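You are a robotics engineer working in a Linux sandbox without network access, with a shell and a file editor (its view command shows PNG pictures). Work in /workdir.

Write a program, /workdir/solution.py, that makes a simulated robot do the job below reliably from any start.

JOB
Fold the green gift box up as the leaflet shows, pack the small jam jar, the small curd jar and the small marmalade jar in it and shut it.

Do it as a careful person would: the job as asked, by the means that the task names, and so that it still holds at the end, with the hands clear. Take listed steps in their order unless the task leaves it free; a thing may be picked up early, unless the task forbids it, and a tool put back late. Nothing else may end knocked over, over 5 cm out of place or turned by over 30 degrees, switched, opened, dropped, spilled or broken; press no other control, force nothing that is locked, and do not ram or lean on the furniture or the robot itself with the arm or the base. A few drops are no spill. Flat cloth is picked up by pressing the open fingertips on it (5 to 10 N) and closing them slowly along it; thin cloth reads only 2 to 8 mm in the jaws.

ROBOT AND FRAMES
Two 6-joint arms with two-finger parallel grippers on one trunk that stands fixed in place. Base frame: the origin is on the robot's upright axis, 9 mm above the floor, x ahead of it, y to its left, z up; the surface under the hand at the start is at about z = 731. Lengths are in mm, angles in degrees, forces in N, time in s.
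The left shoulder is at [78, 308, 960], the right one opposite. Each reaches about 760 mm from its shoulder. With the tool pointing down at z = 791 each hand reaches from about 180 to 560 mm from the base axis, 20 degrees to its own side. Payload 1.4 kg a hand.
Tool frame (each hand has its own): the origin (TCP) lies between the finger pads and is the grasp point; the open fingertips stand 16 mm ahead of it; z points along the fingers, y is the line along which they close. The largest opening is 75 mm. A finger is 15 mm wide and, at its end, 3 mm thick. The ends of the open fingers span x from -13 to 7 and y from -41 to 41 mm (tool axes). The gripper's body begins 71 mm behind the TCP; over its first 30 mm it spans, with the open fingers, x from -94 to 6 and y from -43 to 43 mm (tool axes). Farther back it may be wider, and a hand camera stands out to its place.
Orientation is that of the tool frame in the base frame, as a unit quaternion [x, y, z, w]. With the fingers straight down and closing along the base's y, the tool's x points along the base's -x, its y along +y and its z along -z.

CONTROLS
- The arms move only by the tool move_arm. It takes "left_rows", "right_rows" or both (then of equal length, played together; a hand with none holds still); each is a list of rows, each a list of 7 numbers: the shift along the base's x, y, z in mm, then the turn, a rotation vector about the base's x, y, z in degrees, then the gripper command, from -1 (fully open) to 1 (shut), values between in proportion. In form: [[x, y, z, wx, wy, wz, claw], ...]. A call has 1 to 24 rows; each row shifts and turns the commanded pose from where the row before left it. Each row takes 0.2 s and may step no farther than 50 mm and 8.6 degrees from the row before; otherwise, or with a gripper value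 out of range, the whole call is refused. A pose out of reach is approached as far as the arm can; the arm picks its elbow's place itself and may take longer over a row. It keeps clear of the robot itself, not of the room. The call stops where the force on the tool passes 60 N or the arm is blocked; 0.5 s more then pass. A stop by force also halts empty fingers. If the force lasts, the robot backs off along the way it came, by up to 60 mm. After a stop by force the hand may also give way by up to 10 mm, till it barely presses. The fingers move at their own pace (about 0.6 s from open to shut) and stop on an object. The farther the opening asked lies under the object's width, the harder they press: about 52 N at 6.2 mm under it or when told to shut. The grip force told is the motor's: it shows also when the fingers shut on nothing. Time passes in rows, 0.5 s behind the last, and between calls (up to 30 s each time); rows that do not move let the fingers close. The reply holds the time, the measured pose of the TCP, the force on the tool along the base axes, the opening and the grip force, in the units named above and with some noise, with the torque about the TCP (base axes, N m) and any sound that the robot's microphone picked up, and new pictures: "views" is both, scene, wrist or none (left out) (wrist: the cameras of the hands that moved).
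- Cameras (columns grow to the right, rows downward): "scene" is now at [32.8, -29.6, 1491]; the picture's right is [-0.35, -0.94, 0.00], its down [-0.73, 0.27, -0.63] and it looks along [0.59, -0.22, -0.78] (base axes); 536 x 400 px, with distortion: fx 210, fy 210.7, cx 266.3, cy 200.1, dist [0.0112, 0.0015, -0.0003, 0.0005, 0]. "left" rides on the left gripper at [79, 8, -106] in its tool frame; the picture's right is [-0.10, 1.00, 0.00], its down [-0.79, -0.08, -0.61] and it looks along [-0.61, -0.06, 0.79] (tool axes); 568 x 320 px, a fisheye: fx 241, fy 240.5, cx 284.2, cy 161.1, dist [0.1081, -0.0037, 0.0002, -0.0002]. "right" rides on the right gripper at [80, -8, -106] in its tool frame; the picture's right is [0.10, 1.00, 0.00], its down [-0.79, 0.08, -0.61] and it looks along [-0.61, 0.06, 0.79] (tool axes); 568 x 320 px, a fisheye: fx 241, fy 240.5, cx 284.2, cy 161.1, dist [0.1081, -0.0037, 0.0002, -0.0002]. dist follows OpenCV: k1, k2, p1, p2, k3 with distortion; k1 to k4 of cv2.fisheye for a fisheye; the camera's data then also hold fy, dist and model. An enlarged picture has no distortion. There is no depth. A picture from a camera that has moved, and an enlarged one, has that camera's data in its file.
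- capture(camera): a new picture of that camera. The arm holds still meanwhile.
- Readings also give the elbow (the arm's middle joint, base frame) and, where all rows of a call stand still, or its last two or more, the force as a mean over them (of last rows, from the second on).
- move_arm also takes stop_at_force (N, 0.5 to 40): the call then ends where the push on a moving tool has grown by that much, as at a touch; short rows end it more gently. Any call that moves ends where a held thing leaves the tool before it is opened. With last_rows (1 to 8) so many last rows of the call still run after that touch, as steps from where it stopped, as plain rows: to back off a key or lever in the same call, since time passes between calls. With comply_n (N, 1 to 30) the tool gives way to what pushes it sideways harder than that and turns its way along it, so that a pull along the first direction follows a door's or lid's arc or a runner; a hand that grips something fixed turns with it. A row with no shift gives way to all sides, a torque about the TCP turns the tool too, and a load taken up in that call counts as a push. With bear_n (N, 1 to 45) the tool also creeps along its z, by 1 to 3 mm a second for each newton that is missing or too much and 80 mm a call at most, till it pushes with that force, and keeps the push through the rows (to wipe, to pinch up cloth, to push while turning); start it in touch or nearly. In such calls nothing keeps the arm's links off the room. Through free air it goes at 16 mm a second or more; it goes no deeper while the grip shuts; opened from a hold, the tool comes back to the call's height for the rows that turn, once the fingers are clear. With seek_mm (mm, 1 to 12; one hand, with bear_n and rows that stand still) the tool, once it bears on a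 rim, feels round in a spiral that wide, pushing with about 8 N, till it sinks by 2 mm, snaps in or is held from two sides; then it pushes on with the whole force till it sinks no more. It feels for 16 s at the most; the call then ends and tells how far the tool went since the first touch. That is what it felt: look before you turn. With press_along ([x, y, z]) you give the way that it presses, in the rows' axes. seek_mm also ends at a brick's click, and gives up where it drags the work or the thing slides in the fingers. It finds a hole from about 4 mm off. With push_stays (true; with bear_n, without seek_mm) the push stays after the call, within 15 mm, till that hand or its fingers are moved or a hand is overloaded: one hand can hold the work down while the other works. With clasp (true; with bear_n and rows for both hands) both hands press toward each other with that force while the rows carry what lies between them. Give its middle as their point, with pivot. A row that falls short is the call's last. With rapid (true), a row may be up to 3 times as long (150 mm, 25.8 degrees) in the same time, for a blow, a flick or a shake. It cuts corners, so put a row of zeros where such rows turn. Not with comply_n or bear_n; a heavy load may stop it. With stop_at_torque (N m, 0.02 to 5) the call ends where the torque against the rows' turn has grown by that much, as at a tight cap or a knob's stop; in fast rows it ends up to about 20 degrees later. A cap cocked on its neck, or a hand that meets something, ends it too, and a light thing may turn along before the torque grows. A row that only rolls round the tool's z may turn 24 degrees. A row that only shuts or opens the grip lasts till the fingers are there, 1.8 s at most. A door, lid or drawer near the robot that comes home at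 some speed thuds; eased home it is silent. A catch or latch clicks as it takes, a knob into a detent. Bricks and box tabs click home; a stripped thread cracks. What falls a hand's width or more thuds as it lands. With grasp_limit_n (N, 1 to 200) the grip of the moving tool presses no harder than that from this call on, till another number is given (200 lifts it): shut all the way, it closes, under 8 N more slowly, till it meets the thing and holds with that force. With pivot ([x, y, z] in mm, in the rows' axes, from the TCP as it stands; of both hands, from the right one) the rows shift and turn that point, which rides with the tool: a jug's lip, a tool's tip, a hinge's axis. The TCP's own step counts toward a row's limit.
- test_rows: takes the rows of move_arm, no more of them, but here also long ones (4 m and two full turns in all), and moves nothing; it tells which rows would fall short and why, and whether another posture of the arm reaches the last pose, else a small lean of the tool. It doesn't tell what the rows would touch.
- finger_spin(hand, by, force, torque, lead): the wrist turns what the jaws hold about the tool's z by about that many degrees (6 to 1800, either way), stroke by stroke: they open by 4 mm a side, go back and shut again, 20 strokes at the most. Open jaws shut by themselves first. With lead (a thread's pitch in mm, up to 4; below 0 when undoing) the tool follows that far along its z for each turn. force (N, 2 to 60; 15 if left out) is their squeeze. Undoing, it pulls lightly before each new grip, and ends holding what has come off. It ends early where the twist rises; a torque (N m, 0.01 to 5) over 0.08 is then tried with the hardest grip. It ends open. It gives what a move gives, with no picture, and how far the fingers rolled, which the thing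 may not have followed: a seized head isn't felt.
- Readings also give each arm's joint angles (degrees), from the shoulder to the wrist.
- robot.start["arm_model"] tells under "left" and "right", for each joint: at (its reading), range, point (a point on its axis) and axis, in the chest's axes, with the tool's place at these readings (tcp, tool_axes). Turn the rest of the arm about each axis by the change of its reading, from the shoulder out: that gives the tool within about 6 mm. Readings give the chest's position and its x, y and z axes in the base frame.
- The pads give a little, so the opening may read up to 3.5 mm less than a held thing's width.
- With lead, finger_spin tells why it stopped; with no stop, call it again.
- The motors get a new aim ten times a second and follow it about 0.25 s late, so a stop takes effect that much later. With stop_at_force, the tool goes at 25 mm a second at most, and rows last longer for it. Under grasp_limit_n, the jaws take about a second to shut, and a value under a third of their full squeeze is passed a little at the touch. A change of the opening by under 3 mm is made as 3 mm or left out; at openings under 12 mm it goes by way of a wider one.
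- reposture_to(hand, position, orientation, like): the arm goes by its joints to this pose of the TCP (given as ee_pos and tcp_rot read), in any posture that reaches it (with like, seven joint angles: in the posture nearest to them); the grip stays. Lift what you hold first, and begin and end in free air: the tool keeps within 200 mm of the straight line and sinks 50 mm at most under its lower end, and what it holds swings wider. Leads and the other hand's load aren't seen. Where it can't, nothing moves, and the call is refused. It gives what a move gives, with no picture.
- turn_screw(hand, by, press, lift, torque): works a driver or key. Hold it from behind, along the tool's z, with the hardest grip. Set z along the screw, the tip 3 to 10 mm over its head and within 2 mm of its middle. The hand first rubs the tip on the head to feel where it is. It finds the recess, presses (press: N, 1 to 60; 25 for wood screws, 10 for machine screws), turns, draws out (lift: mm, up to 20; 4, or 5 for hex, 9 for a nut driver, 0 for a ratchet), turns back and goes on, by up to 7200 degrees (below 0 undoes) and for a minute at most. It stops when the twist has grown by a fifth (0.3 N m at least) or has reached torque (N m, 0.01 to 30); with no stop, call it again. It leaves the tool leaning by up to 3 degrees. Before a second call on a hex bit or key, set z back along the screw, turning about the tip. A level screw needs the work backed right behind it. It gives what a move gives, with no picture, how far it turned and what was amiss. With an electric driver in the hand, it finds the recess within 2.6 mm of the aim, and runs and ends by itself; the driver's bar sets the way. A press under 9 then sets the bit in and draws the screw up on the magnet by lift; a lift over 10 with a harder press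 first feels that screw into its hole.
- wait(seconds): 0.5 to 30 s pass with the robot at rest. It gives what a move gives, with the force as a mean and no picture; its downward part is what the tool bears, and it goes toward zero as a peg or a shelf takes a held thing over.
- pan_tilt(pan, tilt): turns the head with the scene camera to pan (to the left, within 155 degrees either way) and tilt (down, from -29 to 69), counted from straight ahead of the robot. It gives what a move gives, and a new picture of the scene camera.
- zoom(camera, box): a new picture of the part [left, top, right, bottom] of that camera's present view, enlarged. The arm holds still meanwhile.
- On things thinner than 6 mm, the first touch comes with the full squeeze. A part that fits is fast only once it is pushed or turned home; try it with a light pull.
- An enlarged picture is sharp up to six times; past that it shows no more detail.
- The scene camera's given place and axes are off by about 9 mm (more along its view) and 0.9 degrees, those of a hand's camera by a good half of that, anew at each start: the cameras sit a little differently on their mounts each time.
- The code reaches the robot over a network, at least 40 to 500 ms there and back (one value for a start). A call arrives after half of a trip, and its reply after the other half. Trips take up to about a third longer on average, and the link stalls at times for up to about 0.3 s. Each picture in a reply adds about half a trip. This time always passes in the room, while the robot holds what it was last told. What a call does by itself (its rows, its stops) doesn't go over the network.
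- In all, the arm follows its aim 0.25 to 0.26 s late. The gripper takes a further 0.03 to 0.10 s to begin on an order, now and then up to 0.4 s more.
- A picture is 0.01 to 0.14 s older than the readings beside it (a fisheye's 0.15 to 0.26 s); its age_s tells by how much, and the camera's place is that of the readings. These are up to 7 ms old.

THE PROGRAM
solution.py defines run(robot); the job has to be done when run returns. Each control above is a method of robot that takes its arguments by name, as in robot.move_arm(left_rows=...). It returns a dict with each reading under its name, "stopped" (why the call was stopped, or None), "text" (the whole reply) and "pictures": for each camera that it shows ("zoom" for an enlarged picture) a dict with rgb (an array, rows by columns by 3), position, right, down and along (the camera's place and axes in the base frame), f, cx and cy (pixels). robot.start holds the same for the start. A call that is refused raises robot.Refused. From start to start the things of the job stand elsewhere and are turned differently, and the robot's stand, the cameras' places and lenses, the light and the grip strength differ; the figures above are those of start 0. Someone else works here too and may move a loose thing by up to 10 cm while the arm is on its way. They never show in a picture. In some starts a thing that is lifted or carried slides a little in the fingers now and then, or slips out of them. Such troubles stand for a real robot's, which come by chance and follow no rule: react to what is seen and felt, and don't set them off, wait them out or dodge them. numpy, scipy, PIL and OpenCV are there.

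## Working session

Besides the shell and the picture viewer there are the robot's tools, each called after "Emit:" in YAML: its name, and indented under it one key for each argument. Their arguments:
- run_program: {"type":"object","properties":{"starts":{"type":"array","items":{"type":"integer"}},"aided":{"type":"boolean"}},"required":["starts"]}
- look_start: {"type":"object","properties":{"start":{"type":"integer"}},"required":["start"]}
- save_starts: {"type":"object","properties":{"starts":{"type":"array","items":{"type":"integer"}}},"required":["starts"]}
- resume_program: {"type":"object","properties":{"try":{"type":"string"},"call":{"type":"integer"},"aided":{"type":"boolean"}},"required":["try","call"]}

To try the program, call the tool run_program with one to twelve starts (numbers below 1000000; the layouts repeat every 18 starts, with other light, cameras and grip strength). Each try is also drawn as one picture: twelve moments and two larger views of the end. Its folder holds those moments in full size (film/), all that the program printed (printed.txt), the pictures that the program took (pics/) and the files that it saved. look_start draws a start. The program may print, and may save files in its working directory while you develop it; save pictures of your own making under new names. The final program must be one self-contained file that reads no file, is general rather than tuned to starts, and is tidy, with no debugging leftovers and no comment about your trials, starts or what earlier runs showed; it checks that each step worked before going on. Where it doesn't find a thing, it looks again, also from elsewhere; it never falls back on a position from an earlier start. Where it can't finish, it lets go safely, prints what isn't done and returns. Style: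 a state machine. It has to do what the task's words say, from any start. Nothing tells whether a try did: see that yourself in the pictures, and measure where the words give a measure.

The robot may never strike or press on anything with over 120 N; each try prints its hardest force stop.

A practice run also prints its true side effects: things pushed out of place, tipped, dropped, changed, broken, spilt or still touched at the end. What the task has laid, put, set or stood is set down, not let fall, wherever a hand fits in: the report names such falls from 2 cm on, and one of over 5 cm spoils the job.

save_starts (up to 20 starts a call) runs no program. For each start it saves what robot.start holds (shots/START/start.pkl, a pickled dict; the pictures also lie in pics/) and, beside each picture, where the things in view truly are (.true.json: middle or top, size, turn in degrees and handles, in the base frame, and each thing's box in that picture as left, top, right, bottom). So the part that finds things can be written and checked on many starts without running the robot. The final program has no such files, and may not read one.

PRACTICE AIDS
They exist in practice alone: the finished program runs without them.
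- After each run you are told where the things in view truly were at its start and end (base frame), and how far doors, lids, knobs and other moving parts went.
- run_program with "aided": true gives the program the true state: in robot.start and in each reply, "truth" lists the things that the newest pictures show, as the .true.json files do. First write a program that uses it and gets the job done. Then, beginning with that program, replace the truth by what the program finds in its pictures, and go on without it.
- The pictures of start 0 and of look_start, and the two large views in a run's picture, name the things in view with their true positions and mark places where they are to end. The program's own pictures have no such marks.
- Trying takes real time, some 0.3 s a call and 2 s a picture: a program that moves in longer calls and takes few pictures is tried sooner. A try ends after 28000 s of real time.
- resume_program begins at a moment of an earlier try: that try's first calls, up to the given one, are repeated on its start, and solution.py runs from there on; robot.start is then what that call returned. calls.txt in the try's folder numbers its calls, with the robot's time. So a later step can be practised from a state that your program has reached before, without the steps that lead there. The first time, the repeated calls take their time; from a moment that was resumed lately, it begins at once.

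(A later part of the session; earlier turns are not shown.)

```bash
cd /workdir && cat src/g_plan.py src/h_walls.py
```

```text
# ---------------------------------------------------------------- where to work

class Plan(NamedTuple):
    """The long walls are raised with the lid toward the right; then the box is turned to face the robot."""
    sideways: np.ndarray
    facing: np.ndarray


FLAT_CORNERS = np.concatenate(box_outlines({}))
# Points of the box frame that need the table under them, and the room that the hands need.
SIDEWAYS_SUPPORT = at_height(both_halves([(60, -150), (75, -50), (75, 50), (50, 300)]), 0)
FACING_SUPPORT = at_height(both_halves([(93, -65), (93, 50)]), 0)
SIDEWAYS_LANE = at_height([(30, -190), (30, 435), (-80, 435), (-110, -190)], 0)
SIDEWAYS_ROOM = at_height(both_halves([(80, -190), (235, -50), (235, 50), (110, 420)]), 0)
FACING_ROOM = at_height(both_halves([(120, -130), (345, -80), (345, 70), (295, 115), (120, 240)]), 0)


def offset(place, other):
    """Distance and turn from one place of the box to another."""
    return np.linalg.norm((other - place)[:2, 3]), abs(wrap(heading(other) - heading(place)))


def blank_path(table, first, last):
    """Places through which the flat blank can slide without touching the leaflet."""
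    distance, angle = offset(first, last)
    path = [first]
    for share in np.linspace(0, 1, math.ceil(max(distance / 25, angle / 6)) + 1)[1:]:
        place = between(first, last, share)
        while table.leaflet_gap(carry(place, FLAT_CORNERS)).min() < 12:
            place = shifted(place, *(-3 * table.frame[:3, 0]))
        path.append(place)
    return path


def make_plan(table, blank):
    def best_place(wish, support, room):
        def place(change):
            return frame((*(wish[:2] + change[:2]), blank[2, 3]), turn((wish[2] + change[2]) * Z))

        def cost(change):
            lacking = (max(0, -table.margin(carry(place(change), support)).min())
                       + max(0, -table.leaflet_gap(carry(place(change), room)).min()))
            return np.sum((change / (30, 25, 4)) ** 2) + 2 * lacking

        changes = itertools.product(range(-40, 91, 10), range(-45, 46, 15), range(-9, 10, 3))
        return place(min(map(np.array, changes), key=cost))

    return Plan(best_place(vec(395, 0, -175), SIDEWAYS_SUPPORT, SIDEWAYS_ROOM),
                best_place(vec(420, 0, -90), FACING_SUPPORT, FACING_ROOM))


def work_area(table, blank, plan):
    """The outline of all that the blank and the hands sweep."""
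    points = [carry(place, FLAT_CORNERS) for place in blank_path(table, blank, plan.sideways)]
    points += [carry(between(plan.sideways, plan.facing, share), FACING_ROOM * (0.75 + 0.25 * share))
               for share in (0, 0.5, 1)] + [carry(plan.sideways, SIDEWAYS_LANE)]
    return list(map(hull, points))


def hull(points):
    return cv2.convexHull(points[:, :2].astype(np.float32))


def gap_to(area, point):
    return -max(cv2.pointPolygonTest(part, (float(point[0]), float(point[1])), True) for part in area)


# ---------------------------------------------------------------- sliding the flat blank
# Two fingertips glide on the table in opposite corners of the blank's outline and take it along.
# A corner is given as the place where a finger lands and the place where it then sits.

FRONT_CORNER, BACK_CORNER = vec((152, -67), (142, -57)), vec((152, 67), (142, 57))
WING_CORNER, FLAP_CORNER = vec((130, 123), (106, 118)), vec((93, 219), (82, 211))
NOTCH = vec((0, -123), (0, -108))
CORNER_PAIRS = [(a * (side, 1), b * (-side, 1)) for side in (1, -1) for pair in (
    (FRONT_CORNER, BACK_CORNER), (FRONT_CORNER, WING_CORNER), (FRONT_CORNER, FLAP_CORNER),
    (WING_CORNER, WING_CORNER), (NOTCH, WING_CORNER), (NOTCH, FLAP_CORNER)) for a, b in (pair, pair[::-1])]


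def gliding(hand, place, spot):
    tip = carry(place, (*spot, 0))
    toe, reach = outward(hand, tip)
    lean = max(0, reach - 465) / 4.3 - np.clip((290 - tip[0]) / 1.7, 0, 40)
    return leaning(hand, tip + 6 * abs(sin(lean)) * Z, lean, -toe)


def can_glide(table, pair, first, last):
    """Whether the fingers get from place to place. One that is pushed ahead of its wrist would wedge."""
    tips = []
    for hand, (spot, _) in zip(HANDS, pair):
        pose = gliding(hand, last, spot)
        tips.append(pose[:3, 3])
        if (joint_margin(hand, pose) < 4 or pose[2, 2] > -cos(38) or pose[0, 3] < 245
                or table.margin(tips[-1]) < 20 or table.leaflet_gap(carry(pose, HAND_CORNERS)).min() < 10):
            return False
        levers = tip_levers(hand, joints_for(hand, pose))[0]
        sinking, step = (levers[:, 2] / STIFFNESS) @ levers, tips[-1] - carry(first, (*spot, 0))
        if sinking @ step > sinking[2] * (0.42 * np.linalg.norm(step) + 1):
            return False
    return tips[0][1] - tips[1][1] > 215


class Slide(NamedTuple):
    remaining: float
    corners: dict
    path: list


def remoteness(place, target):
    return math.hypot(*vec(*offset(place, target)) * (1, 4))


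def possible_slides(table, blank, target):
    """For the straight way, and for ways that pass nearer to the robot, the slide that gets farthest."""
    for detour in (0, 25, 60, 120):
        path, slides = blank_path(table, blank, shifted(target, -detour, 0, 0)), []
        for pair in CORNER_PAIRS:
            for count, (first, last) in enumerate(zip([blank] + path, path), 1):
                if table.margin(last[:3, 3]) < 60 or not can_glide(table, pair, first, last):
                    break
                slides.append(Slide(remoteness(last, target), dict(zip(HANDS, pair)), path[:count]))
        if slides:
            yield min(slides, key=lambda slide: slide.remaining)


def best_slide(table, blank, target):
    def prospect(slide):
        after = [following.remaining for following in possible_slides(table, slide.path[-1], target)]
        return min(after + [slide.remaining]) + 0.2 * slide.remaining

    slides = [slide for slide in possible_slides(table, blank, target)
              if slide.remaining < remoteness(blank, target) - 8]
    return min(slides, key=prospect, default=None)


def spanned_by(a, b):
    """The frame on the table midway between two points, with x along them."""
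    return frame((*(a + b) / 2, 0), turn(math.degrees(math.atan2(*(b - a)[::-1])) * Z))


def slide_blank(rig, corners, path):
    def pose(hand, place, seated):
        return inverse(rig.box) @ gliding(hand, place, corners[hand][seated])

    rig.travel({hand: Goal(up(pose(hand, rig.box, 0), 70), 0) for hand in HANDS})
    for hand in HANDS:
        rig.look(hand)
    require(offset(rig.box, path[0])[0] < 30, "the blank has moved")
    path[0] = rig.box
    rig.move({hand: [up(pose(hand, rig.box, 0), 12)] for hand in HANDS})
    rig.settle(*HANDS, tolerance=3)
    rig.move({hand: [Goal(pose(hand, rig.box, 0), push=-3 * Z)] for hand in HANDS}, speed=40)

    floor = {hand: -rig.lag(hand)[2] for hand in HANDS}

    def strokes(hand, places):
        poses = [rig.pose(hand)] + [pose(hand, place, 1) for place in places]
        for place, a, b in zip(places, poses, poses[1:]):
            way, inward = (b - a)[:3, 3] * (1, 1, 0), unit((b - pose(hand, place, 0))[:3, 3])
            way /= max(5, np.linalg.norm(way))
            down = 2.8 - 0.8 * (rig.box[0, :3] @ way)
            yield Goal(up(b, floor[hand]), push=down * (way - Z) + (1.0 * inward if places[1:] else 1.2 * way))

    for places in (path[:1], path[1:], path[-1:]):
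        rig.move({hand: list(strokes(hand, places)) for hand in HANDS}, speed=80, rest=1)
    place = (spanned_by(*(rig.pose(hand)[:2, 3] for hand in HANDS))
             @ inverse(spanned_by(*(corners[hand][1] for hand in HANDS))))
    rig.move({hand: [rig.pose(hand), up(rig.pose(hand), 15), up(rig.pose(hand), 80)] for hand in HANDS})
    rig.expect_box(10, 4, rig.box @ place)
    for hand in HANDS:
        rig.look(hand)


def place_blank(job):
    rig, target = job.rig, job.plan.sideways
    for _ in range(6):
        slide = remoteness(rig.box, target) > 22 and best_slide(job.table, rig.box, target)
        if not slide:
            break
        slide_blank(rig, slide.corners, slide.path)
    require(remoteness(rig.box, target) < 50, "the blank doesn't slide to its place")


# ---------------------------------------------------------------- leaflet step 2: front and back walls

FRONT_CREASE = vec(0, -HALF_Y, BOARD / 2)


def prise_up(rig, name, edge, squeeze):
    """Bends a flat panel up: one finger presses behind its crease while the other squeezes its free edge."""
    hand, span, gap = "right", 74, 5.5
    out, edge = np.sign(edge[1]) * Y, vec(*edge, 0)
    axis = np.cross(out, Z)

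    def standing(lean):
        level = up(about(edge, lean * Y) @ hand_pose(edge + (gap - span / 2) * out, 180), 6 * sin(lean))
        return about(edge + gap * out, -2.4 * axis) @ level

    def goal(pose, inner, outer, opening):
        arm = pose[:3, 1] * np.sign(pose[:3, 1] @ out) * span / 2000
        return Goal(pose, opening, inner + outer, np.cross(arm, outer - inner))

    def tipped(angle):
        return about(edge - (span - gap) * out + BOARD * Z, angle * axis) @ shifted(landed, *(-gap / 2 * out))

    landed = max(map(standing, range(0, 31, 3)), key=lambda pose: min(joint_margin(hand, rig.box @ pose), 20))
    holding = -29 * Z - 2 * out
    rig.travel({hand: Goal(backed(landed, 60), span), "left": aside(rig, "left")})
    rig.go(hand, up(landed, 12))
    rig.look(hand)
    rig.settle(hand, tolerance=2.5)
    rig.go(hand, goal(landed, -Z, -Z, span), speed=30)
    rig.go(hand, goal(landed, -20 * Z, -8 * Z, span), speed=100)
    rig.go(hand, goal(tipped(0), holding, -5 * Z, 0), grasp_limit_n=squeeze, rest=2)
    angle = 0
    while angle < 24 and rig.width(hand) > 57:
        angle += 8
        rig.go(hand, goal(tipped(angle), holding, 4 * Z, 0), speed=40)
    rig.go(hand, goal(tipped(angle), -10 * Z, 0 * Z, FULL_OPENING), rest=1)
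    rig.go(hand, tipped(angle), backed(tipped(angle), 25), backed(landed, 80), grasp_limit_n=200)
    rig.folds[name] = 12
    rig.expect_box(8, 2)
    rig.look(hand, name, doubt=6)


def lift_edge(rig, name, edge):
    """Each stroke leaves the edge higher, and so gives the next one a better hold."""
    for squeeze in (10, 10, 14, 8):
        if rig.folds[name] < 14:
            prise_up(rig, name, edge, squeeze)
    require_fold(rig, name, 11, 60)


def lift_edges(job):
    lift_edge(job.rig, "front", (30, -LID_Y))
    lift_edge(job.rig, "flap", (0, END_Y))


def pusher(tip, elevation, lean):
    """Fingers at tip whose wrist rises from the lid's side by elevation and leans toward the robot."""
    return pointing(tip, vec(sin(lean), cos(elevation) * cos(lean), sin(elevation) * cos(lean)), X)


def wall_stroke(side, x, steps, radius, drag=0.0):
    """Goals on the outside of the back (side 1) or front wall (-1); steps: wall angle, elevation, force."""
    goals = []
    for angle, elevation, force in steps:
        along, inward = vec(0, side * cos(angle), sin(angle)), vec(0, -side * sin(angle), cos(angle))
        tip = vec(x, side * HALF_Y, BOARD / 2) + radius * along - 4.2 * inward
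        goals.append(Goal(pusher(tip, 90 - side * (90 - elevation), 10), 0,
                          force * inward + min(force, 12) * drag * along))
    return goals


def raise_front(job):
    """The wall is folded far over, since it springs back by nearly half."""
    rig, hand, other = job.rig, "right", "left"
    hold = pusher((-30, 31, 4), 61, 15)
    over = wall_stroke(-1, -30, [(8, 45, 0), (25, 45, 1), (45, 45, 3), (65, 45, 4), (90, 45, 4.5),
                                       (115, 45, 5), (136, 55, 7), (146, 60, 19), (157, 63, 27)], 52)
    back = wall_stroke(-1, -30, [(148, 60, 8), (130, 50, 3), (105, 50, 1), (85, 45, 0), (65, 45, 0)], 52)
    rig.travel({hand: Goal(up(hold, 80), 0), other: Goal(shifted(over[0].pose, 0, -35, 70), 0)})
    press(rig, hand, hold, 22)
    rig.go(other, shifted(over[0].pose, 0, -30, 8))
    rig.look(other, "front", doubt=4)
    rig.go(other, shifted(over[0].pose, 0, -22, 0))
    rig.settle(other)
    rig.go(other, *over, speed=80, rest=2)
    rig.go(other, *back, shifted(back[-1].pose, 0, -40, 70), speed=100)
    before, ears = dict(rig.folds), [f"{side} front ear" for side in HANDS]
    rig.folds.update(dict.fromkeys(ears, -35), front=86)
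    rig.look(other, "front", *ears, doubt=6, otherwise=[before])
    lift_off(rig, hand, 60)
    require_fold(rig, "front", 70, 105)


def raise_back(job):
    """A finger gets under the flap, lifts the lid till the wall's crease gives, and then folds the wall far over."""
    rig, hand, other = job.rig, "right", "left"

    def under_flap(back, lid, depth, elevation, force):
        T = panel_frames({"back": back, "lid": lid, "flap": rig.folds["flap"]})["flap"]
        return Goal(pusher(carry(T, (0, END_Y - depth, -2.7)), elevation, 10), 0, force * T[:3, 2])

    hold, entry = pusher((0, -24, 4), 107, 18), pusher((0, END_Y - 12, 5), 38, 10)
    rig.travel({hand: Goal(shifted(entry, 0, 25, 70), 0), other: Goal(up(hold, 90), 0)})
    press(rig, other, hold, 22)
    rig.go(hand, shifted(entry, 0, 25, 10))
    rig.look(hand, "flap", doubt=4)
    rig.go(hand, shifted(entry, 0, 20, 0))
    rig.settle(hand)
    rig.go(hand, entry, *[under_flap(*step) for step in (
        (10, 7, 14, 32, 0.5), (20, 14, 22, 30, 0.7), (35, 18, 30, 30, 0.9), (55, 15, 32, 30, 1.1),
        (80, 12, 32, 35, 1.4))], speed=100)
    rig.folds.update(back=38, lid=2)
    rig.go(hand, *[under_flap(*step) for step in ((48, 25, 32, 30, 0.5), (33, 15, 30, 30, 0), (20, 8, 25, 30, 0))],
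           pusher((0, 170, 25), 33, 10), speed=120)
    rig.go(hand, *wall_stroke(1, 0, [(25, 30, 0), (45, 30, 1), (65, 32, 2)], 58), speed=80)
    hold = rig.goal[other]
    for steps in ([(78, 32, 3), (90, 32, 4), (100, 33, 8), (112, 36, 11)], [(124, 41, 11), (136, 46, 12)],
                  [(146, 50, 21), (157, 53, 29)]):
        counter = [hold._replace(push=hold.push + 0.4 * force * sin(angle) * Y) for angle, _, force in steps]
        rig.move({hand: wall_stroke(1, 0, steps, 59, 0.15), other: counter}, speed=70, rest=1)
    back = wall_stroke(1, 0, [(148, 52, 9), (130, 46, 3), (105, 38, 1), (85, 33, 0), (65, 30, 0)], 58)
    rig.move({hand: back, other: [hold]}, speed=100)
    rig.folds.update({f"{side} back ear": -35 for side in HANDS}, back=82, lid=-32)
    rig.go(hand, shifted(back[-1].pose, 0, 130, 30))
    lift_off(rig, other, 100)
    rig.look(other, "front", "back", "lid", "flap", doubt=8)
    require_fold(rig, "back", 62, 105)


def front_grip(hand, angle, x, lean):
    return about(FRONT_CREASE, (90 - angle) * X) @ sided(hand, hand_pose((x, -HALF_Y, 39.5), 180, (lean, 0)))


def holding_front(pose, down, torque):
    """Presses down through the front wall's crease, and the wall inward with a torque."""
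    lever = (vec(pose[0, 3], *FRONT_CREASE[1:]) - pose[:3, 3]) / 1000
    return Goal(pose, None, -down * Z, np.cross(lever, -down * Z) - torque * X)


def pinch_front(rig, hand, x, lean):
    def pose():
        angle = rig.folds["front"]
        return shifted(front_grip(hand, 92, x, lean), 0, -55 * cos(angle) - 1.5, WALL * (sin(angle) - 1))

    rig.go(hand, Goal(up(pose(), 95), 36), up(pose(), 45))
    rig.look(hand, "front")
    rig.go(hand, up(pose(), 35), pose(), speed=100)
    rig.go(hand, Goal(pose(), 0), grasp_limit_n=200, rest=2)
    require_card(rig, hand)


def hold_front(rig, hand):
    pinch_front(rig, hand, 45, 32)
    rig.go(hand, holding_front(front_grip(hand, 90, 45, 32), 14, 0.02), speed=80)


def turn_box(job):
    """Takes the box by its front wall and slides it round till it faces the robot."""
    rig, hand, other, target = job.rig, "right", "left", job.plan.facing
    over_lid = [waypoint(rig, hand, (0, 240, 230))] if rig.pose(hand)[1, 3] > 100 else []
    rig.travel({other: aside(rig, other)})
    rig.go(hand, *over_lid, waypoint(rig, hand, (30, 20, 240)))
    pinch_front(rig, hand, 30, 25)
    held, start = holding_front(up(front_grip(hand, 88, 30, 25), 3), 0, 0.04), rig.box
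    rig.go(hand, *[held._replace(pose=inverse(start) @ between(start, target, share) @ held.pose)
                   for share in np.linspace(0, 1, 6)], speed=120)
    rig.settle(hand, tolerance=5)
    rig.expect_box(6, 3, target)
    rig.folds["front"] = 80
    let_go(rig, hand)
    rig.look(hand, "front", "back", "lid")
    distance, angle = offset(rig.box, target)
    require(distance < 25 and angle < 10, "the box hasn't come round")


# ---------------------------------------------------------------- leaflet step 3: ears

def fold_ear(rig, hand, wall):
    name, front = f"{hand} {wall} ear", wall == "front"
    sagged = 78 if rig.folds[f"{OTHER[hand]} {wall} ear"] < -20 else 64 if front else 56

    def outside(angle, force=0.0, gap=5, reach=34, lift=0):
        leaning_wall = min(rig.folds[wall], np.interp(angle, (40, 140), (95, sagged)))
        T = panel_frames({wall: leaning_wall, f"right {wall} ear": angle})[f"right {wall} ear"]
        tip = carry(T, (EAR_X + reach, -76 if front else 76, -gap)) + lift * Z
        if front:
            pose = hand_pose(tip, 32, (np.interp(angle, (90, 150), (22, 12)), -12))
        else:
            pose = hand_pose(tip, np.interp(angle, (20, 70), (60, 32)), (np.interp(angle, (20, 70), (34, 20)), -22))
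        return sided(hand, Goal(pose, 0, force * T[:3, 2]))

    def under_wing(angle, dx, dy, z=13):
        x, y, _ = carry(panel_frames({wall: rig.folds[wall], "right back ear": angle})["right back ear"], (137, 72, 0))
        return sided(hand, Goal(hand_pose((x + dx, y + dy, z), 88, (52, -15)), 0))

    angle = rig.folds[name]
    hooked = not front and angle < 25
    rig.go(hand, *((under_wing(angle, 45, -50, 70), under_wing(angle, 30, 10, 22)) if hooked else
                   (outside(angle + 25, 0, 0, 85, 70), outside(angle, 0, 5, 75))))
    rig.look(hand, wall, name, doubt=6)
    angle, hook = rig.folds[name], []
    if hooked:
        rig.go(hand, under_wing(angle, 15, 22, 16), under_wing(angle, -18, 22))
        hook, angle = [under_wing(angle, -18, 10), under_wing(max(angle, 0), -18, 8, 15)], max(angle, 0) + 25
    else:
        rig.go(hand, outside(angle, 0, 18, 65), outside(angle, 0, 18))
    rig.settle(hand, tolerance=2.5)
    rig.go(hand, *hook, *[outside(a, np.interp(a, (-35, 5, 158), (0, 1, 3))) for a in np.linspace(angle, 158, 8)],
           speed=80, rest=1)
    rig.go(hand, outside(130, 1.3), outside(100), outside(70, 0, 8), outside(55, 0, 15, 45, 70), speed=110)
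    before = dict(rig.folds)
    rig.folds.update({name: 85, wall: sagged + 2})
    rig.look(hand, wall, name, doubt=7, otherwise=[before])
    require_fold(rig, name, 74, 125)


def fold_ears(job):
    rig = job.rig
    for hand in ("right", "left"):
        other, walls = OTHER[hand], [wall for wall in ("front", "back") if rig.folds[f"{hand} {wall} ear"] < 74]
        if walls:
            rig.travel({hand: sided(hand, hand_pose((170, -60, 110), 60, (20, -10)))})
            rig.travel({other: waypoint(rig, other, (-110 if hand == "right" else 110, -20, 150))})
            press(rig, other, sided(hand, hand_pose((-32, -3, 4), 90, (-17, -20))), 22)
            for wall in walls:
                fold_ear(rig, hand, wall)
            lift_off(rig, other, 110)


# ---------------------------------------------------------------- leaflet steps 4 and 5: side walls

def side_panels(hand):
    return [f"{hand} {name}" for name in ("outer", "top", "inner")]


def raise_side(rig, hand):
    """The other hand lifts the box by its front wall, so that a finger gets under the side wall.

    The front wall is left leaning, which keeps its ear off the rising side.
    """
    other = OTHER[hand]

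    def low(x):
        return sided(hand, hand_pose((x, -25, 9), 90, (48, -15)))

    def under(angles, reach, force, dip, lean):
        T = panel_frames(dict(zip(side_panels("right"), angles)))["right inner"]
        pose = hand_pose(carry(T, (INNER_X + reach, -6, -3.5)), 90, lean)
        return sided(hand, Goal(pose, 0, -force * vec(cos(dip), 0, sin(dip))))

    rig.travel({hand: Goal(up(low(END_X + 25), 90), 0)})
    rig.go(hand, up(low(END_X + 25), 15))
    pinch_front(rig, other, 45, 22)
    grip = front_grip(other, 80, 45, 22)
    rig.go(other, holding_front(grip, 2, 0.04), up(front_grip(other, 72, 45, 22), 30))
    rig.folds["front"] = 80
    rig.go(hand, low(END_X + 25), low(END_X - 16), speed=100)
    rig.go(other, holding_front(grip, 2, 0.04), holding_front(grip, 14, 0.04), speed=80)
    require_card(rig, other)
    rig.go(hand, *[under(*step) for step in (
        ((15, 5, 5), 45, 0.4, -65, (48, -15)), ((40, 8, 8), 42, 0.7, -35, (50, -15)),
        ((62, 8, 6), 40, 1, -10, (52, -20)), ((84, 10, 8), 40, 1.3, 10, (52, -25)))], speed=100)
    rig.go(hand, *[under((angle, 4, 3), 40, 0, 0, (52, -20)) for angle in (62, 45, 28)])
    before = dict(rig.folds)
    rig.folds.update(zip(side_panels(hand), (40, 3, 2)))
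    rig.expect_box(5, 2)
    rig.look(hand, *side_panels(hand), otherwise=[before])
    rig.go(hand, up(low(END_X + 25), 50), up(low(END_X + 15), 125), beside(hand))
    require_fold(rig, f"{hand} outer", 25, 80)


def hold_back_ear(rig, hand):
    """Pulls the back wall upright by its ear and holds the box down by it."""
    name, upright = f"{hand} back ear", np.interp(rig.box[0, 3], (410, 470), (60, 42))

    def grip(wall, ear=90):
        T = panel_frames({"back": wall, "right back ear": ear})["right back ear"]
        return sided(hand, hand_pose(carry(T, (EAR_X + 29, HALF_Y + 28, BOARD / 2)), 90, (0, upright - wall)))

    def held(wall, down):
        pose = grip(wall)
        return Goal(pose, None, -down * Z, X * (np.cross(HALF_Y * Y - pose[:3, 3], -down * Z)[0] / 1000 + 0.03))

    rig.go(hand, Goal(shifted(grip(rig.folds["back"], rig.folds[name]), 0, -20, 65), 32))
    rig.look(hand, "back", "front", name)
    pose = grip(rig.folds["back"], rig.folds[name])
    rig.go(hand, shifted(pose, 0, -15, 40), pose, speed=100)
    rig.settle(hand, tolerance=2)
    rig.go(hand, Goal(pose, 0), rest=2)
    require_card(rig, hand)
    rig.go(hand, *map(held, np.linspace(rig.folds["back"], 85, 4), (1, 4, 10, 20)), speed=80)
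    rig.folds["back"] = 86
    rig.expect_box(5, 2)


def roll_side(rig, hand):
    """Rolls a raised side wall in between the open fingers, and slides its tab into the slot."""
    other = OTHER[hand]
    hold = rig.goal[other]

    def astride(x, z, lean, span, push=(0, 0), opening=None):
        """The outer fingertip is at (x, z)."""
        middle = vec(x - span / 2 * cos(lean), 4, z + span / 2 * sin(lean))
        pose = about(middle, lean * Y) @ hand_pose(middle, 90, (0, -22))
        return sided(hand, Goal(pose, opening or span, vec(push[0], 0, push[1])))

    def work(steps, **options):
        goals = [astride(*step) for step in steps]
        rig.move({hand: goals, other: [hold._replace(push=hold.push - 0.6 * goal.push[0] * X) for goal in goals]},
                 **options)

    rig.travel({hand: astride(245, 110, 55, 45)})
    rig.go(hand, astride(240, 40, 62, 45), astride(200, 22, 62, 45))
    rig.look(hand, *side_panels(hand), "back", "front", doubt=4)
    work([(175, 25, 62, 45), (145, 40, 64, 56, (-1, 0)), (118, 46, 65, 60, (-1.7, -0.5)), (96, 43, 62, 57, (-3, -3)),
          (95, 40, 48, 47, (-2, -5.5)), (95, 46, 30, 35, (-1.2, -8)), (95, 42, 14, 31, (-1, -8)),
          (95, 28, 4, 30, (-1, -7)), (95, 12, -3, 32, (-1, -5))], speed=60, rest=2)
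    work([(95, 13, -3, 22, (-1, -1)), (95, 14, -2, 10, (0, 0), 8)], rest=2)
    work([(95, 12, -3, 10, (6, -10), 8)], speed=60, rest=2)
    work([(103, 6, -5, 18, (6, -7))], speed=20, rest=2)
    work([(103, 8, -2, 20), (105, 10, 0, 30), (105, 90, 0, 30)], speed=100)
    rig.folds.update(zip(side_panels(hand), (90, 80, 100)))
    rig.expect_box(5, 2)
    rig.look(hand, *side_panels(hand), doubt=6, otherwise=[dict(zip(side_panels(hand), (50, 45, 60)))])
    require_fold(rig, f"{hand} outer", 78, 102)
    let_go(rig, other)
    rig.go(other, beside(other))
    rim = sided(hand, hand_pose((85, 0, 66), 15, (0, -10)))
    rig.go(hand, Goal(up(rim, 25), 0), up(rim, 8))
    rig.look(hand)
    rig.settle(hand)
    rig.go(hand, Goal(rim, push=-2 * Z), Goal(rim, push=-15 * Z), speed=30, rest=1)
    lift_off(rig, hand, 60)
    rig.folds.update(zip(side_panels(hand), (90, 92, 88)))
    rig.folds.update({f"{hand} front ear": 90, f"{hand} back ear": 90}, front=89, back=89)


def raise_sides(job):
    rig = job.rig
    for hand in ("right", "left"):
        other = OTHER[hand]
        if rig.folds[f"{hand} outer"] < 25:
            raise_side(rig, hand)
            if hand == "left":
                rig.go(other, holding_front(front_grip(other, 92, 45, 22), 14, 0.07), speed=60, rest=1)
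                rig.folds["front"] = 85
            let_go(rig, other)


def roll_left_side(job):
    hold_back_ear(job.rig, "right")
    roll_side(job.rig, "left")


def roll_right_side(job):
    hold_front(job.rig, "left")
    roll_side(job.rig, "right")
```

```bash
cd /workdir && cat src/i_jars.py; cat dev/h.py dev/mk.sh dev/sm.sh dev/ll.sh
```

```text
# ---------------------------------------------------------------- jars

JAR_COUNT, JAR_GRIP = 3, 25
SLOTS = {"left": [(0, 9), (-49, -3), (49, -3)], "right": [(0, 9), (49, -3), (-49, -3)]}
PACKING_ROOM = at_height(both_halves([(130, -90), (170, 110), (110, 220)]), 0)


def hand_for(point):
    return "left" if point[1] > 0 else "right"


def in_box(rig, jar):
    return np.all(abs(carry(inverse(rig.box), jar.middle)[:2]) < (HALF_X, HALF_Y))


def jars_on_table(rig, table, count):
    """The middles of the jars that stand outside the box, seen from the head with the hands aside."""
    rig.travel({hand: aside(rig, hand) for hand in HANDS})
    jars = []

    def add(picture, camera):
        return distinct(jars + [jar for jar in find_jars(picture, camera, rig.box[2, 3])
                                if table.margin(jar.middle) > 0 and jar.middle[0] < 850 and not in_box(rig, jar)])

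    for along in np.linspace(table.ends[0], table.ends[1] - 500, 3):
        picture = rig.close_up(carry(table.frame, list(itertools.product((0, 520), (along, along + 500), rig.box[2:3, 3]))))
        jars = add(picture, rig.head_camera(picture))
    for hand in HANDS:
        if len(jars) < count:
            jars = add(rig.picture(hand), rig.hand_camera(hand))
    require(len(jars) >= count, "a jar isn't in view")
    return [jar.middle for jar in jars[:count]]


def grasp_comfort(table, hand, pose, others):
    """How far a hand that is round a jar stays from its limits, the leaflet and the other jars."""
    fingers = carry(pose, list(itertools.product((6, -25), (-42, 42), (0,))) + [(6, 0, -25), (-50, 0, -45)])
    gaps = [np.linalg.norm(fingers - other, axis=1).min() - 30 for other in others]
    corners = carry(pose, HAND_CORNERS)
    return min(comfort(hand, pose), comfort(hand, up(pose, 60)), table.leaflet_gap(corners).min() - 5,
               corners[:, 2].min() - pose[2, 3] + JAR_HEIGHT / 2, *gaps)


def jar_grasp(table, hand, middle, others, destination):
    """The plainest grasp, in the base frame, that is comfortable here and at destination(grasp, middle)."""
    def merit(way):
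        pose = leaning(hand, middle + 7 * Z, *way) @ frame((5, 0, 8))
        least = min(grasp_comfort(table, hand, end, others) for end in (pose, destination(pose, middle)))
        return 10 * min(least, 12) - abs(way[0] - 8) - abs(way[1]) / 6 - 150 * abs(pose[2, 1]), pose

    return max(map(merit, itertools.product(range(-45, 66, 5), range(-90, 91, 15))), key=lambda pair: pair[0])[1]


def sight_jar(rig, hand, middle, others):
    """Where the hand's camera sees the jar near middle. The size that it sees tells the hand's true height."""
    picture, camera = rig.picture(hand), rig.hand_camera(hand)
    seen = [jar.middle for jar in find_jars(picture, camera, rig.box[2, 3])
            if np.linalg.norm(jar.middle - middle) < 130 and not in_box(rig, jar)
            and all(np.linalg.norm(jar.middle - other) > 30 for other in others)]
    require(seen, "the jar has gone")
    rough = min(seen, key=lambda point: np.linalg.norm(point - middle))
    exact = ranged(picture, camera, rough)
    if exact is None or abs(exact[2] - rough[2]) > 25:
        return rough
    rig.trim[hand][2] += rough[2] - exact[2]
    return vec(*exact[:2], rough[2])


def take_jar(rig, table, hand, middle, others, destination):
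    """Grips the jar that was seen at middle. Returns the hand's pose now and at the destination."""
    for _ in range(4):
        pose = jar_grasp(table, hand, middle, others, destination)
        rig.travel({hand: Goal(inverse(rig.box) @ up(pose, 60), FULL_OPENING)}, grasp_limit_n=200)
        before, middle = middle, sight_jar(rig, hand, middle, others)
        if np.linalg.norm(middle - before) < 12:
            break
    pose = shifted(pose, *(middle - before))
    rig.go(hand, inverse(rig.box) @ up(pose, 35))
    rig.settle(hand, tolerance=2)
    rig.go(hand, inverse(rig.box) @ pose, speed=80)
    require(abs(rig.lag(hand)[2]) < 8, "the fingers have met something")
    rig.go(hand, Goal(inverse(rig.box) @ pose, 0), grasp_limit_n=JAR_GRIP, rest=5)
    require_jar(rig, hand)
    return inverse(rig.box) @ pose, inverse(rig.box) @ destination(pose, middle)


def holds_jar(rig, hand):
    return rig.opening[hand] == 0 and 34 < rig.width(hand) < 48


def require_jar(rig, hand):
    require(holds_jar(rig, hand), f"the {hand} hand holds no jar")


def set_down(rig, hand, pose, clear, tolerance=20):
    rig.go(hand, Goal(pose, push=-2 * Z), speed=50)
    require_jar(rig, hand)
    require(rig.lag(hand)[2] > -tolerance, "the jar has met something on its way down")
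    rig.go(hand, Goal(pose, 53), None, None, up(pose, clear), grasp_limit_n=200)


@contextlib.contextmanager
def carrying(rig, hand, origin):
    """Whatever goes wrong on the way, a jar that is still held is stood back where it was."""
    try:
        yield
    except Trouble:
        if holds_jar(rig, hand):
            rig.go(hand, *[up(pose, 100 - pose[2, 3]) for pose in (rig.pose(hand), origin)], up(origin, 25))
            set_down(rig, hand, origin, 60)
        raise


def parking_spot(table, room, middle, others):
    spots = at_height(GRID[::4, ::4].reshape(-1, 2), middle[2])
    spots = spots[(table.margin(spots) > 55) & (table.leaflet_gap(spots) > 70) & (spots[:, 0] > 300)]
    spots = [spot for spot in spots if hand_for(spot) == hand_for(middle) and room(spot) > 10
             and all(np.linalg.norm(spot - other) > 100 for other in others)]
    require(spots, "there is no room for a jar")
    return min(spots, key=lambda spot: np.linalg.norm(spot - middle) - 10 * min(room(spot), 35))


def move_jar(rig, table, middle, spot, others):
    hand = hand_for(middle)

    def destination(grasp, middle):
        swing = outward(hand, spot)[0] - outward(hand, middle)[0]
        return about(spot, swing * Z) @ shifted(grasp, *(spot - middle))

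    here, there = take_jar(rig, table, hand, middle, others, destination)
    crossing = any(np.linalg.norm(np.linspace(middle, spot, 20) - other, axis=1).min() < 80 for other in others)
    with carrying(rig, hand, here):
        rig.go(hand, *[up(end, 60 if crossing else 24) for end in (here, there)])
        set_down(rig, hand, there, 60)


def park_jars(job, area, reach):
    """Stands the jars outside an area and within a reach of the shoulders. Returns their middles."""
    def room(middle):
        return min(reach - outward(hand_for(middle), middle)[1], gap_to(area, middle) - 30)

    for _ in range(3 * JAR_COUNT):
        jars = jars_on_table(job.rig, job.table, JAR_COUNT - len(job.filled))
        middle, *others = sorted(jars, key=lambda middle: (room(middle) > 0, -abs(middle[1])))
        if room(middle) > 0:
            return jars
        move_jar(job.rig, job.table, middle, parking_spot(job.table, room, middle, others), others)
    raise Trouble("a jar is still in the way")


def clear_jars(job):
    park_jars(job, work_area(job.table, job.rig.box, job.plan), 630)


def pack_jar(job, middle, others):
    rig, hand = job.rig, hand_for(middle)
    side, slot = 1 if hand == "right" else -1, next(slot for slot in SLOTS[hand] if slot not in job.filled)

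    def destination(grasp, middle):
        closing = math.degrees(math.atan2(grasp[1, 1], grasp[0, 1]))
        return rig.box @ frame((*slot, BOARD + JAR_HEIGHT / 2), turn((-90 * side - closing) * Z)) @ shifted(grasp, *-middle)

    here, inside = take_jar(rig, job.table, hand, middle, others, destination)
    halfway = frame((220 * side, -10, 115), between(here, inside, 0.6)[:3, :3])
    with carrying(rig, hand, here):
        rig.go(hand, up(here, 60), halfway, up(inside, 85))
        require_jar(rig, hand)
        rig.look(hand)
        rig.go(hand, up(inside, 72), up(inside, 48), speed=80)
        rig.settle(hand, tolerance=2)
        set_down(rig, hand, inside, 90, tolerance=12)
    job.filled.append(slot)
    rig.go(hand, beside(hand))


def pack_jars(job):
    while len(job.filled) < JAR_COUNT:
        jars = park_jars(job, [hull(carry(job.rig.box, PACKING_ROOM))], 520)
        hands = [hand_for(middle) for middle in jars]
        middle, *others = sorted(jars, key=lambda middle: (-hands.count(hand_for(middle)), abs(middle[1])))
        pack_jar(job, middle, others)


import pickle, copy, os, sys, builtins, traceback, time
np.set_printoptions(precision=1,suppress=True,linewidth=200)
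LOG=open('log.txt','w')
def log(*a): builtins.print(*a,file=LOG,flush=True)
def print(*a): log('!!',*a);builtins.print(*a)
def tname(n): return n.replace('green gift box','').strip().replace('wall top','top').replace(' wall','').replace('lid wing','wing').replace('tuck ','')
SHORT=lambda n:''.join(w[0] for w in n.split()) if ' ' in n else n
TRACE={}
class Dev(Rig):
    def __init__(s,robot):
        s.n=0;s.T={};s.fresh={};Rig.__init__(s,robot);s.take(robot.start)
    def take(s,r):
        if r.get('truth'): s.fresh={tname(t['name']):t for t in r['truth']};s.T.update(s.fresh)
    def call(s,control,**a):
        s.n+=1;r=Rig.call(s,control,**a);s.take(r)
        odd=[l for l in r['text'].split('\n') if not l.startswith(('time_s','left_','right_','chest','head','left joints','right joints')) and control=='move_arm' and 'so far' not in l]
        odd+=[l for l in r['text'].split('\n') if any(w in l for w in ('click','sound','heard','thud')) and l not in odd]
        if odd or r.get('stopped'): log('  !',s.n,' | '.join(odd)[:160] or r.get('stopped'))
        return r
    def tr(s,cam='left'):
        s.call('capture',camera=cam);log('      >',s.n,s.state())
    def force(s,h):
        q=joints_for(h,s.reading(h));return np.linalg.lstsq(tip_levers(h,q)[0]@s.box[:3,:3]/STIFFNESS[:,None],joints_for(h,s.aim[h])-q,rcond=None)[0]
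    def who(s):
        f=sys._getframe(2)
        while f.f_code.co_name in('go','move','travel','settle','work'): f=f.f_back
        return f.f_code.co_name
    def move(s,paths,**a):
        try: Rig.move(s,paths,**a)
        finally: log(f'   {s.n} m {s.who()}',*[f"{h[0].upper()}{s.pose(h)[:3,3].round().astype(int)} lag{s.lag(h).round().astype(int)} F{s.force(h).round().astype(int)} w{s.width(h):.1f}" for h in paths if s.goal[h]])
        if s.who() in TRACE: s.tr(TRACE[s.who()])
    def state(s):
        b=s.T.get('')
        return '' if not b else f"box {b['centre'][0]:.0f} {b['centre'][1]:.0f} {b['yaw']:.0f}"+(f" t{b['tilt']} " if b.get('tilt') else ' ')+' '.join(f"{SHORT(k)}={t['now']:.0f}" for k,t in s.fresh.items() if abs(t.get('now',0))>1.5)
    def look(s,camera,*free,**a):
        k=len(LOOKS);who=s.who()
        try: f=Rig.look(s,camera,*free,**a)
        except Trouble: log(f'  {s.n} LOST {who} #{k}',[L['out'][2:4] for L in LOOKS[k:]],s.state());raise
        b=s.T.get('');e=f"err{s.box[:2,3]-b['centre'][:2]} {wrap(heading(s.box)-b['yaw']):.1f}" if b else f'{s.box[:2,3].round()} {heading(s.box):.0f}'
        log(f'  {s.n} look {who} {camera[0]} #{k} {f.fitting}/{f.sought} {e}',*[f"{SHORT(k)}={s.folds[k]:.0f}"+(f"/{s.fresh[k]['now']:.0f}" if k in s.fresh else '') for k in s.folds if k in free or k in s.fresh and abs(s.fresh[k].get('now',0)-s.folds[k])>7])
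        return f
LOOKS=[];_fit_box=fit_box
def fit_box(picture,camera,folds,free,prior):
    out=_fit_box(picture,camera,folds,free,prior)
    if not hasattr(picture,'small'): picture.small={**picture.__dict__,'rgb':np.clip(picture.rgb,0,255).astype(np.uint8)}
    LOOKS.append(dict(pic=picture.small,camera=camera,folds=dict(folds),free=list(free),prior=prior,out=tuple(out)));return out
def pack(job):
    d={k:v for k,v in job.rig.__dict__.items() if k not in('robot','reply')}
    d['estimate']=dict(d['estimate'].__dict__);d['overview']={**d['overview'].__dict__,'rgb':None};d['goal']={h:g and tuple(g) for h,g in d['goal'].items()}
    return copy.deepcopy((d,job.table and job.table.__dict__,job.plan and tuple(job.plan),job.filled))
def obj(C,d): o=C.__new__(C);o.__dict__.update(d);return o
def unpack(robot,S):
    d,t,p,f=S;r=obj(Dev,d);r.estimate=obj(Estimate,d['estimate']);r.overview=obj(Picture,d['overview']);r.goal={h:g and Goal(*g) for h,g in d['goal'].items()}
    r.robot=robot;r.reply=robot.start;job=Job(r);job.table=obj(Table,t);job.plan=Plan(*p);job.filled=f;return job
def develop(robot,resume=None,until=None,most=99,at=None):
    if resume:
        name,S=pickle.load(open(f'/workdir/runs/{resume[0]}/states.pkl','rb'))[resume[1]];job,state=unpack(robot,S),State[at or name]
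    else: job,state=Job(Dev(robot)),State.SURVEY
    states={};r=job.rig;t0=time.process_time();job.states=states
    try:
        while state and sum(job.failures.values())<most:
            states[r.n]=state.name,pack(job);log('STATE',r.n,state.name,r.state(),*[f"{k[6:9]}{[round(x) for x in t['centre']]}{t['tilt'] or ''}" for k,t in r.T.items() if 'jar' in k and state.name in('CLEAR','PLACE','PACK','WINGS')])
            if state.name=='CLEAR': log('  plan',*[f'{p[:2,3]} {heading(p):.0f}' for p in job.plan],'table',round(np.linalg.norm(job.table.frame[:3,3])),round(heading(job.table.frame)),np.round(job.table.ends),np.round(job.table.leaflet or 0))
            if state.name==until: break
            state=job.step(state)
    except Exception: print(traceback.format_exc()[-600:])
    finally:
        pickle.dump(states,open('states.pkl','wb'));pickle.dump(LOOKS,open('looks.pkl','wb'));log('END',r.n,state,r.state(),f'cpu {time.process_time()-t0:.0f}')
    return job
#!/bin/bash
# mk.sh "args of develop"  |  mk.sh final
cd /workdir
if [ "$1" = final ]; then cat src/[a-k]_*.py > solution.py; else cat src/[a-k]_*.py dev/h.py $2 > solution.py; echo "def run(robot): develop(robot,$1)" >> solution.py; [ -n "$3" ] && cat $3 >> solution.py; fi; python3 -m py_compile solution.py
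#!/bin/bash
# sm.sh RUN [v]
for d in /workdir/runs/$1*; do echo "== $(basename $d)"; if [ -n "$2" ]; then grep -E '^(STATE|!!|END|  !)|LOST' $d/log.txt; else grep -E '^(!!|END|  !)|LOST' $d/log.txt | grep -v 'heard: click'; fi | sed -E 's/ +/ /g; s/Trying to //' | cut -c1-170; done
#!/bin/bash
/workdir/dev/lg.sh $1 ${2:-LID} 400 | sed -E 's/ (rt|lt|ro|lo|ri|li|rfe|lfe|rbe|lbe|front|back)=[-0-9]+//g' | head -${3:-80}
```

```bash
cd /workdir && ls runs | tail -20; dev/ll.sh 107_start8 TUCK 60; cat dev/lg.sh; ls runs/107_start8 runs/107_start8/pics | head -60
```

```text
096_start4
096_start8
097_start8
098_start0
098_start1
098_start10
098_start2
098_start3
098_start5
098_start8
098_start9
099_start2
100_start8
101_start8
102_start8
103_start8
104_start8
105_start8
106_start8
107_start8
STATE 476 TUCK box 381 7 -89 lw=87 flap=63 lid=36 rw=87
 477 m tuck_flap L[-190 -17 139] lag[0 2 1] F[0 0 0] w0.0 R[190 -15 141] lag[0 0 -1] F[0 0 -1] w70.3
 > 478 box 381 7 -89 rw=87 lw=87 flap=63 lid=36
 479 m press L[-90 -12 79] lag[1 0 1] F[1 0 -2] w0.0
 480 look press l #6 258/303 err[-3.6 -0.9] 0.1
 481 m press L[-92 -16 66] lag[3 4 0] F[3 1 -5] w0.0
 482 m press L[-95 -17 62] lag[6 5 4] F[2 0 -18] w0.0
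 483 m tuck_flap R[39 -5 166] lag[1 -1 -1] F[0 0 -1] w55.6
 > 484 box 381 6 -89 lw=87 flap=63 lid=36 rw=87
 485 look tuck_flap r #7 92/117 err[-3.7 1.5] 0.3 lid=35/36 flap=63/63
 486 m tuck_flap R[39 -7 141] lag[1 1 0] F[0 0 -2] w55.6
 > 487 box 381 6 -89 lw=87 flap=63 rw=87 lid=36
 488 m tuck_flap R[40 -14 122] lag[0 3 1] F[0 1 -2] w55.8
 > 489 box 381 6 -89 lw=88 flap=73 rw=88 lid=44
 490 m tuck_flap R[42 -13 112] lag[-2 4 2] F[0 2 -2] w52.9
 > 491 box 382 6 -89 lw=88 flap=89 rw=88 lid=50
 492 m tuck_flap R[45 -5 105] lag[-5 1 3] F[0 3 -2] w40.6
 > 493 box 393 9 -82 lw=88 flap=93 rw=88 lid=57
 494 m tuck_flap R[46 -18 80] lag[-6 0 3] F[0 3 -2] w43.6
 > 495 box 393 9 -82 lw=89 flap=90 rw=89 lid=71
 496 m tuck_flap R[44 -29 77] lag[-4 -3 3] F[0 -2 -3] w53.2
 > 497 box 393 9 -82 lw=89 flap=63 rw=89 lid=78
 498 m tuck_flap R[45 -31 68] lag[-5 -3 -2] F[-2 0 -8] w56.2
 > 499 box 393 9 -82 lw=89 flap=53 rw=89 lid=86
 500 m tuck_flap R[47 -34 64] lag[-7 -1 1] F[-2 0 -16] w56.2
 > 501 box 393 9 -82 lw=89 flap=44 rw=89 lid=87
 502 m tuck_flap R[46 -31 67] lag[1 -3 -3] F[-1 1 -3] w65.2
 > 503 box 395 10 -81 lw=89 flap=45 rw=89 lid=86
 504 m lift_off R[44 -27 90] lag[2 -4 -3] F[0 0 1] w65.2
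 505 m lift_off R[47 -30 147] lag[-1 -1 0] F[0 0 1] w65.2
 506 m lift_off L[-92 -15 83] lag[-1 -2 -1] F[-1 0 1] w0.0
 507 m lift_off L[-92 -17 142] lag[0 0 0] F[-1 0 1] w0.0
 508 m look_at_lid L[-191 -15 139] lag[1 0 1] F[-1 0 1] w0.0 R[189 -15 140] lag[1 0 0] F[0 0 1] w65.2
 509 look look_at_lid l #8 133/181 err[-4.2 0.6] 0.9 lid=90/53 flap=90/51 lw=86/88
 510 look look_at_lid r #10 127/170 err[-3.4 1.3] 0.0 lid=85/53 flap=81/51 rw=86/88
STATE 510 CHECK box 395 10 -81 lw=88 rw=88 flap=51 lid=53
 511 m find_box_again L[-445 -71 241] lag[0 -2 -1] F[0 0 1] w0.0 R[424 -210 240] lag[0 -1 0] F[0 0 2] w65.2
 513 look find_box_again s #12 168/198 err[-1.8 0.4] 0.5 lid=70
!! Trying to see that the lid stays shut: the lid panel stands at 70 degrees.
END 519 State.CHECK box 395 10 -81 lw=88 cpu 31
#!/bin/bash
# lg.sh RUN FROMSTATE [n]
d=$(ls -d /workdir/runs/$1* | head -1); sed -n "/STATE.* $2 /,\$p" $d/log.txt | grep -v ' m release' | sed -E 's/\[ +/[/g; s/ +/ /g' | cut -c1-200 | head -${3:-60}
runs/107_start8:
calls.txt
film
film.png
log.txt
looks.pkl
pics
printed.txt
solution.py
states.pkl

runs/107_start8/pics:
502_right.json
502_right.png
504_right.json
504_right.png
509_scene.json
509_scene.png
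510_left.json
510_left.png
512_scene.json
512_scene.png
517_scene.json
517_scene.png
518_right.json
518_right.png
520_scene.json
520_scene.png
522_scene.json
522_scene.png
524_scene.json
524_scene.png
525_left.json
525_left.png
527_left.json
527_left.png
531_scene.json
531_scene.png
533_scene.json
533_scene.png
534_right.json
534_right.png
538_right.json
538_right.png
540_left.json
540_left.png
544_right.json
544_right.png
545_right.json
545_right.png
547_right.json
547_right.png
549_right.json
549_right.png
551_right.json
551_right.png
553_right.json
553_right.png
555_right.json
555_right.png
```

```bash
cd /workdir && sed -n 1,188p src/a_geom.py
```

```text
import contextlib
import itertools
import math
import re
import time
from collections import Counter
from enum import Enum
from typing import NamedTuple

import cv2
import numpy as np
from scipy.spatial.transform import Rotation

X, Y, Z = np.eye(3)
HANDS = ("left", "right")
OTHER = {"left": "right", "right": "left"}


class Trouble(Exception):
    """A step didn't go as planned."""


def require(condition, complaint):
    if not condition:
        raise Trouble(complaint)


# ---------------------------------------------------------------- frames

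def vec(*values):
    return np.array(values, float)


def unit(v):
    return np.asarray(v, float) / np.linalg.norm(v)


def sin(deg):
    return math.sin(math.radians(deg))


def cos(deg):
    return math.cos(math.radians(deg))


def wrap(deg):
    return (deg + 180.0) % 360.0 - 180.0


def turn(rotation_vector):
    """Rotation matrix of a rotation vector in degrees."""
    return cv2.Rodrigues(np.radians(np.asarray(rotation_vector, float)))[0]


def turn_of(matrix):
    """Rotation vector, in degrees, of a rotation matrix."""
    return np.degrees(Rotation.from_matrix(matrix).as_rotvec())


def frame(place=(0, 0, 0), axes=None):
    T = np.eye(4)
    T[:3, 3] = place
    if axes is not None:
        T[:3, :3] = axes
    return T


def about(point, rotation_vector):
    """The motion that turns space about an axis through the point."""
    R = turn(rotation_vector)
    return frame(point - R @ point, R)


def inverse(T):
    return frame(-T[:3, :3].T @ T[:3, 3], T[:3, :3].T)


def carry(T, points):
    return np.asarray(points, float) @ T[:3, :3].T + T[:3, 3]


def heading(T):
    return math.degrees(math.atan2(T[1, 0], T[0, 0]))


def shifted(pose, *shift):
    return frame(shift) @ pose


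def up(pose, height):
    return shifted(pose, 0, 0, height)


def backed(pose, distance):
    """The pose drawn back along its own z."""
    return pose @ frame(-distance * Z)


def nudged(pose, change):
    """The pose shifted by change[:3] and turned about its own origin by change[3:]."""
    return frame(pose[:3, 3] + change[:3], turn(change[3:6]) @ pose[:3, :3])


def difference(pose, other):
    """The change that nudges other to pose."""
    return np.r_[pose[:3, 3] - other[:3, 3], turn_of(pose[:3, :3] @ other[:3, :3].T)]


def between(a, b, share):
    return nudged(a, share * difference(b, a))


# ---------------------------------------------------------------- the box
# Box frame: origin on the table under the middle of the bottom, x along the
# front wall to its right end, y toward the lid, z up. Outlines are those of
# the flat blank.

BOARD = 3.0
HALF_X, HALF_Y, WALL = 93.3, 51.5, 63.0
EAR_X, TOP_X, INNER_X, END_X = 90.1, 156.3, 163.1, 224.5
LID_Y, FLAP_Y, END_Y, WING_X = 114.4, 214.3, 270.3, 82.0


def both_halves(half):
    return half + [(-x, y) for x, y in reversed(half)]


def blank_panels():
    """name: (parent, point on the hinge, hinge axis, outline)

    The front wall and the bottom both turn about their common crease, which stays on the table.
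    """
    ear = [(EAR_X, 55), (133.5, 55), (137.3, 59), (137.3, 96), (112.7, 110.3), (EAR_X, 111.8)]
    wing = [(WING_X, 117.5), (91, 118.5), (102.3, 123), (109, 127.5), (119, 137), (127.6, 147),
            (136, 159), (136, 187.6), (WING_X, 206.6)]
    inner = [(INNER_X, 48), (END_X, 45.2), (END_X, -45.2), (INNER_X, -48)]
    panels = {
        "bottom": ("table", (0, -HALF_Y), X, both_halves([(HALF_X, -HALF_Y), (HALF_X, HALF_Y)])),
        "front": ("table", (0, -HALF_Y), -X, both_halves(
            [(4.2, -104), (9.4, -108.3), (11.3, -LID_Y), (90.3, -LID_Y), (90.3, -HALF_Y)])),
        "back": ("bottom", (0, HALF_Y), X, both_halves([(90.3, HALF_Y), (90.3, LID_Y)])),
        "lid": ("back", (0, LID_Y), X, both_halves([(82.5, LID_Y), (82.5, FLAP_Y)])),
        "flap": ("lid", (0, FLAP_Y), X, both_halves(
            [(77.2, FLAP_Y), (77.2, 249), (75.6, 257), (70.7, 264), (64, 268.5), (55, END_Y)])),
    }
    for side, s in (("left", -1), ("right", 1)):
        def add(name, parent, hinge, outline):
            panels[f"{side} {name}"] = (parent, (s * hinge, 0), -s * Y,
                                        [(s * x, y) for x, y in outline])
        add("front ear", "front", EAR_X, [(x, -y) for x, y in ear])
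        add("back ear", "back", EAR_X, ear)
        add("wing", "lid", WING_X, wing)
        add("outer", "bottom", HALF_X, [(HALF_X, 52.2), (TOP_X, 52.2), (TOP_X, -52.2), (HALF_X, -52.2)])
        add("top", f"{side} outer", TOP_X, [(TOP_X, 48.2), (INNER_X, 48), (INNER_X, -48), (TOP_X, -48.2)])
        add("inner", f"{side} top", INNER_X, inner)
    return panels


PANELS = blank_panels()


def panel_frames(folds):
    """For each panel, the motion from the flat blank to its folded place."""
    frames = {}
    for name, (parent, point, axis, _) in PANELS.items():
        fold = about(vec(*point, BOARD / 2), axis * folds.get(name, 0.0))
        frames[name] = fold if parent == "table" else frames[parent] @ fold
    return frames


def along_outline(corners, spacing):
    """Points along a closed outline, and the outline's direction at each."""
    corners = np.asarray(corners, float)
    points, directions = [], []
    for a, b in zip(corners, np.roll(corners, -1, 0)):
        count = max(1, round(np.linalg.norm(b - a) / spacing))
        points += [a + (b - a) * (i + 0.5) / count for i in range(count)]
        directions += [unit(b - a)] * count
    return np.array(points), np.array(directions)


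def at_height(points, z):
    return np.column_stack([points, np.full(len(points), z)])


def box_outlines(folds):
    """The corners of each panel in the box frame."""
    return [carry(T, at_height(PANELS[name][3], BOARD / 2)) for name, T in panel_frames(folds).items()]
```

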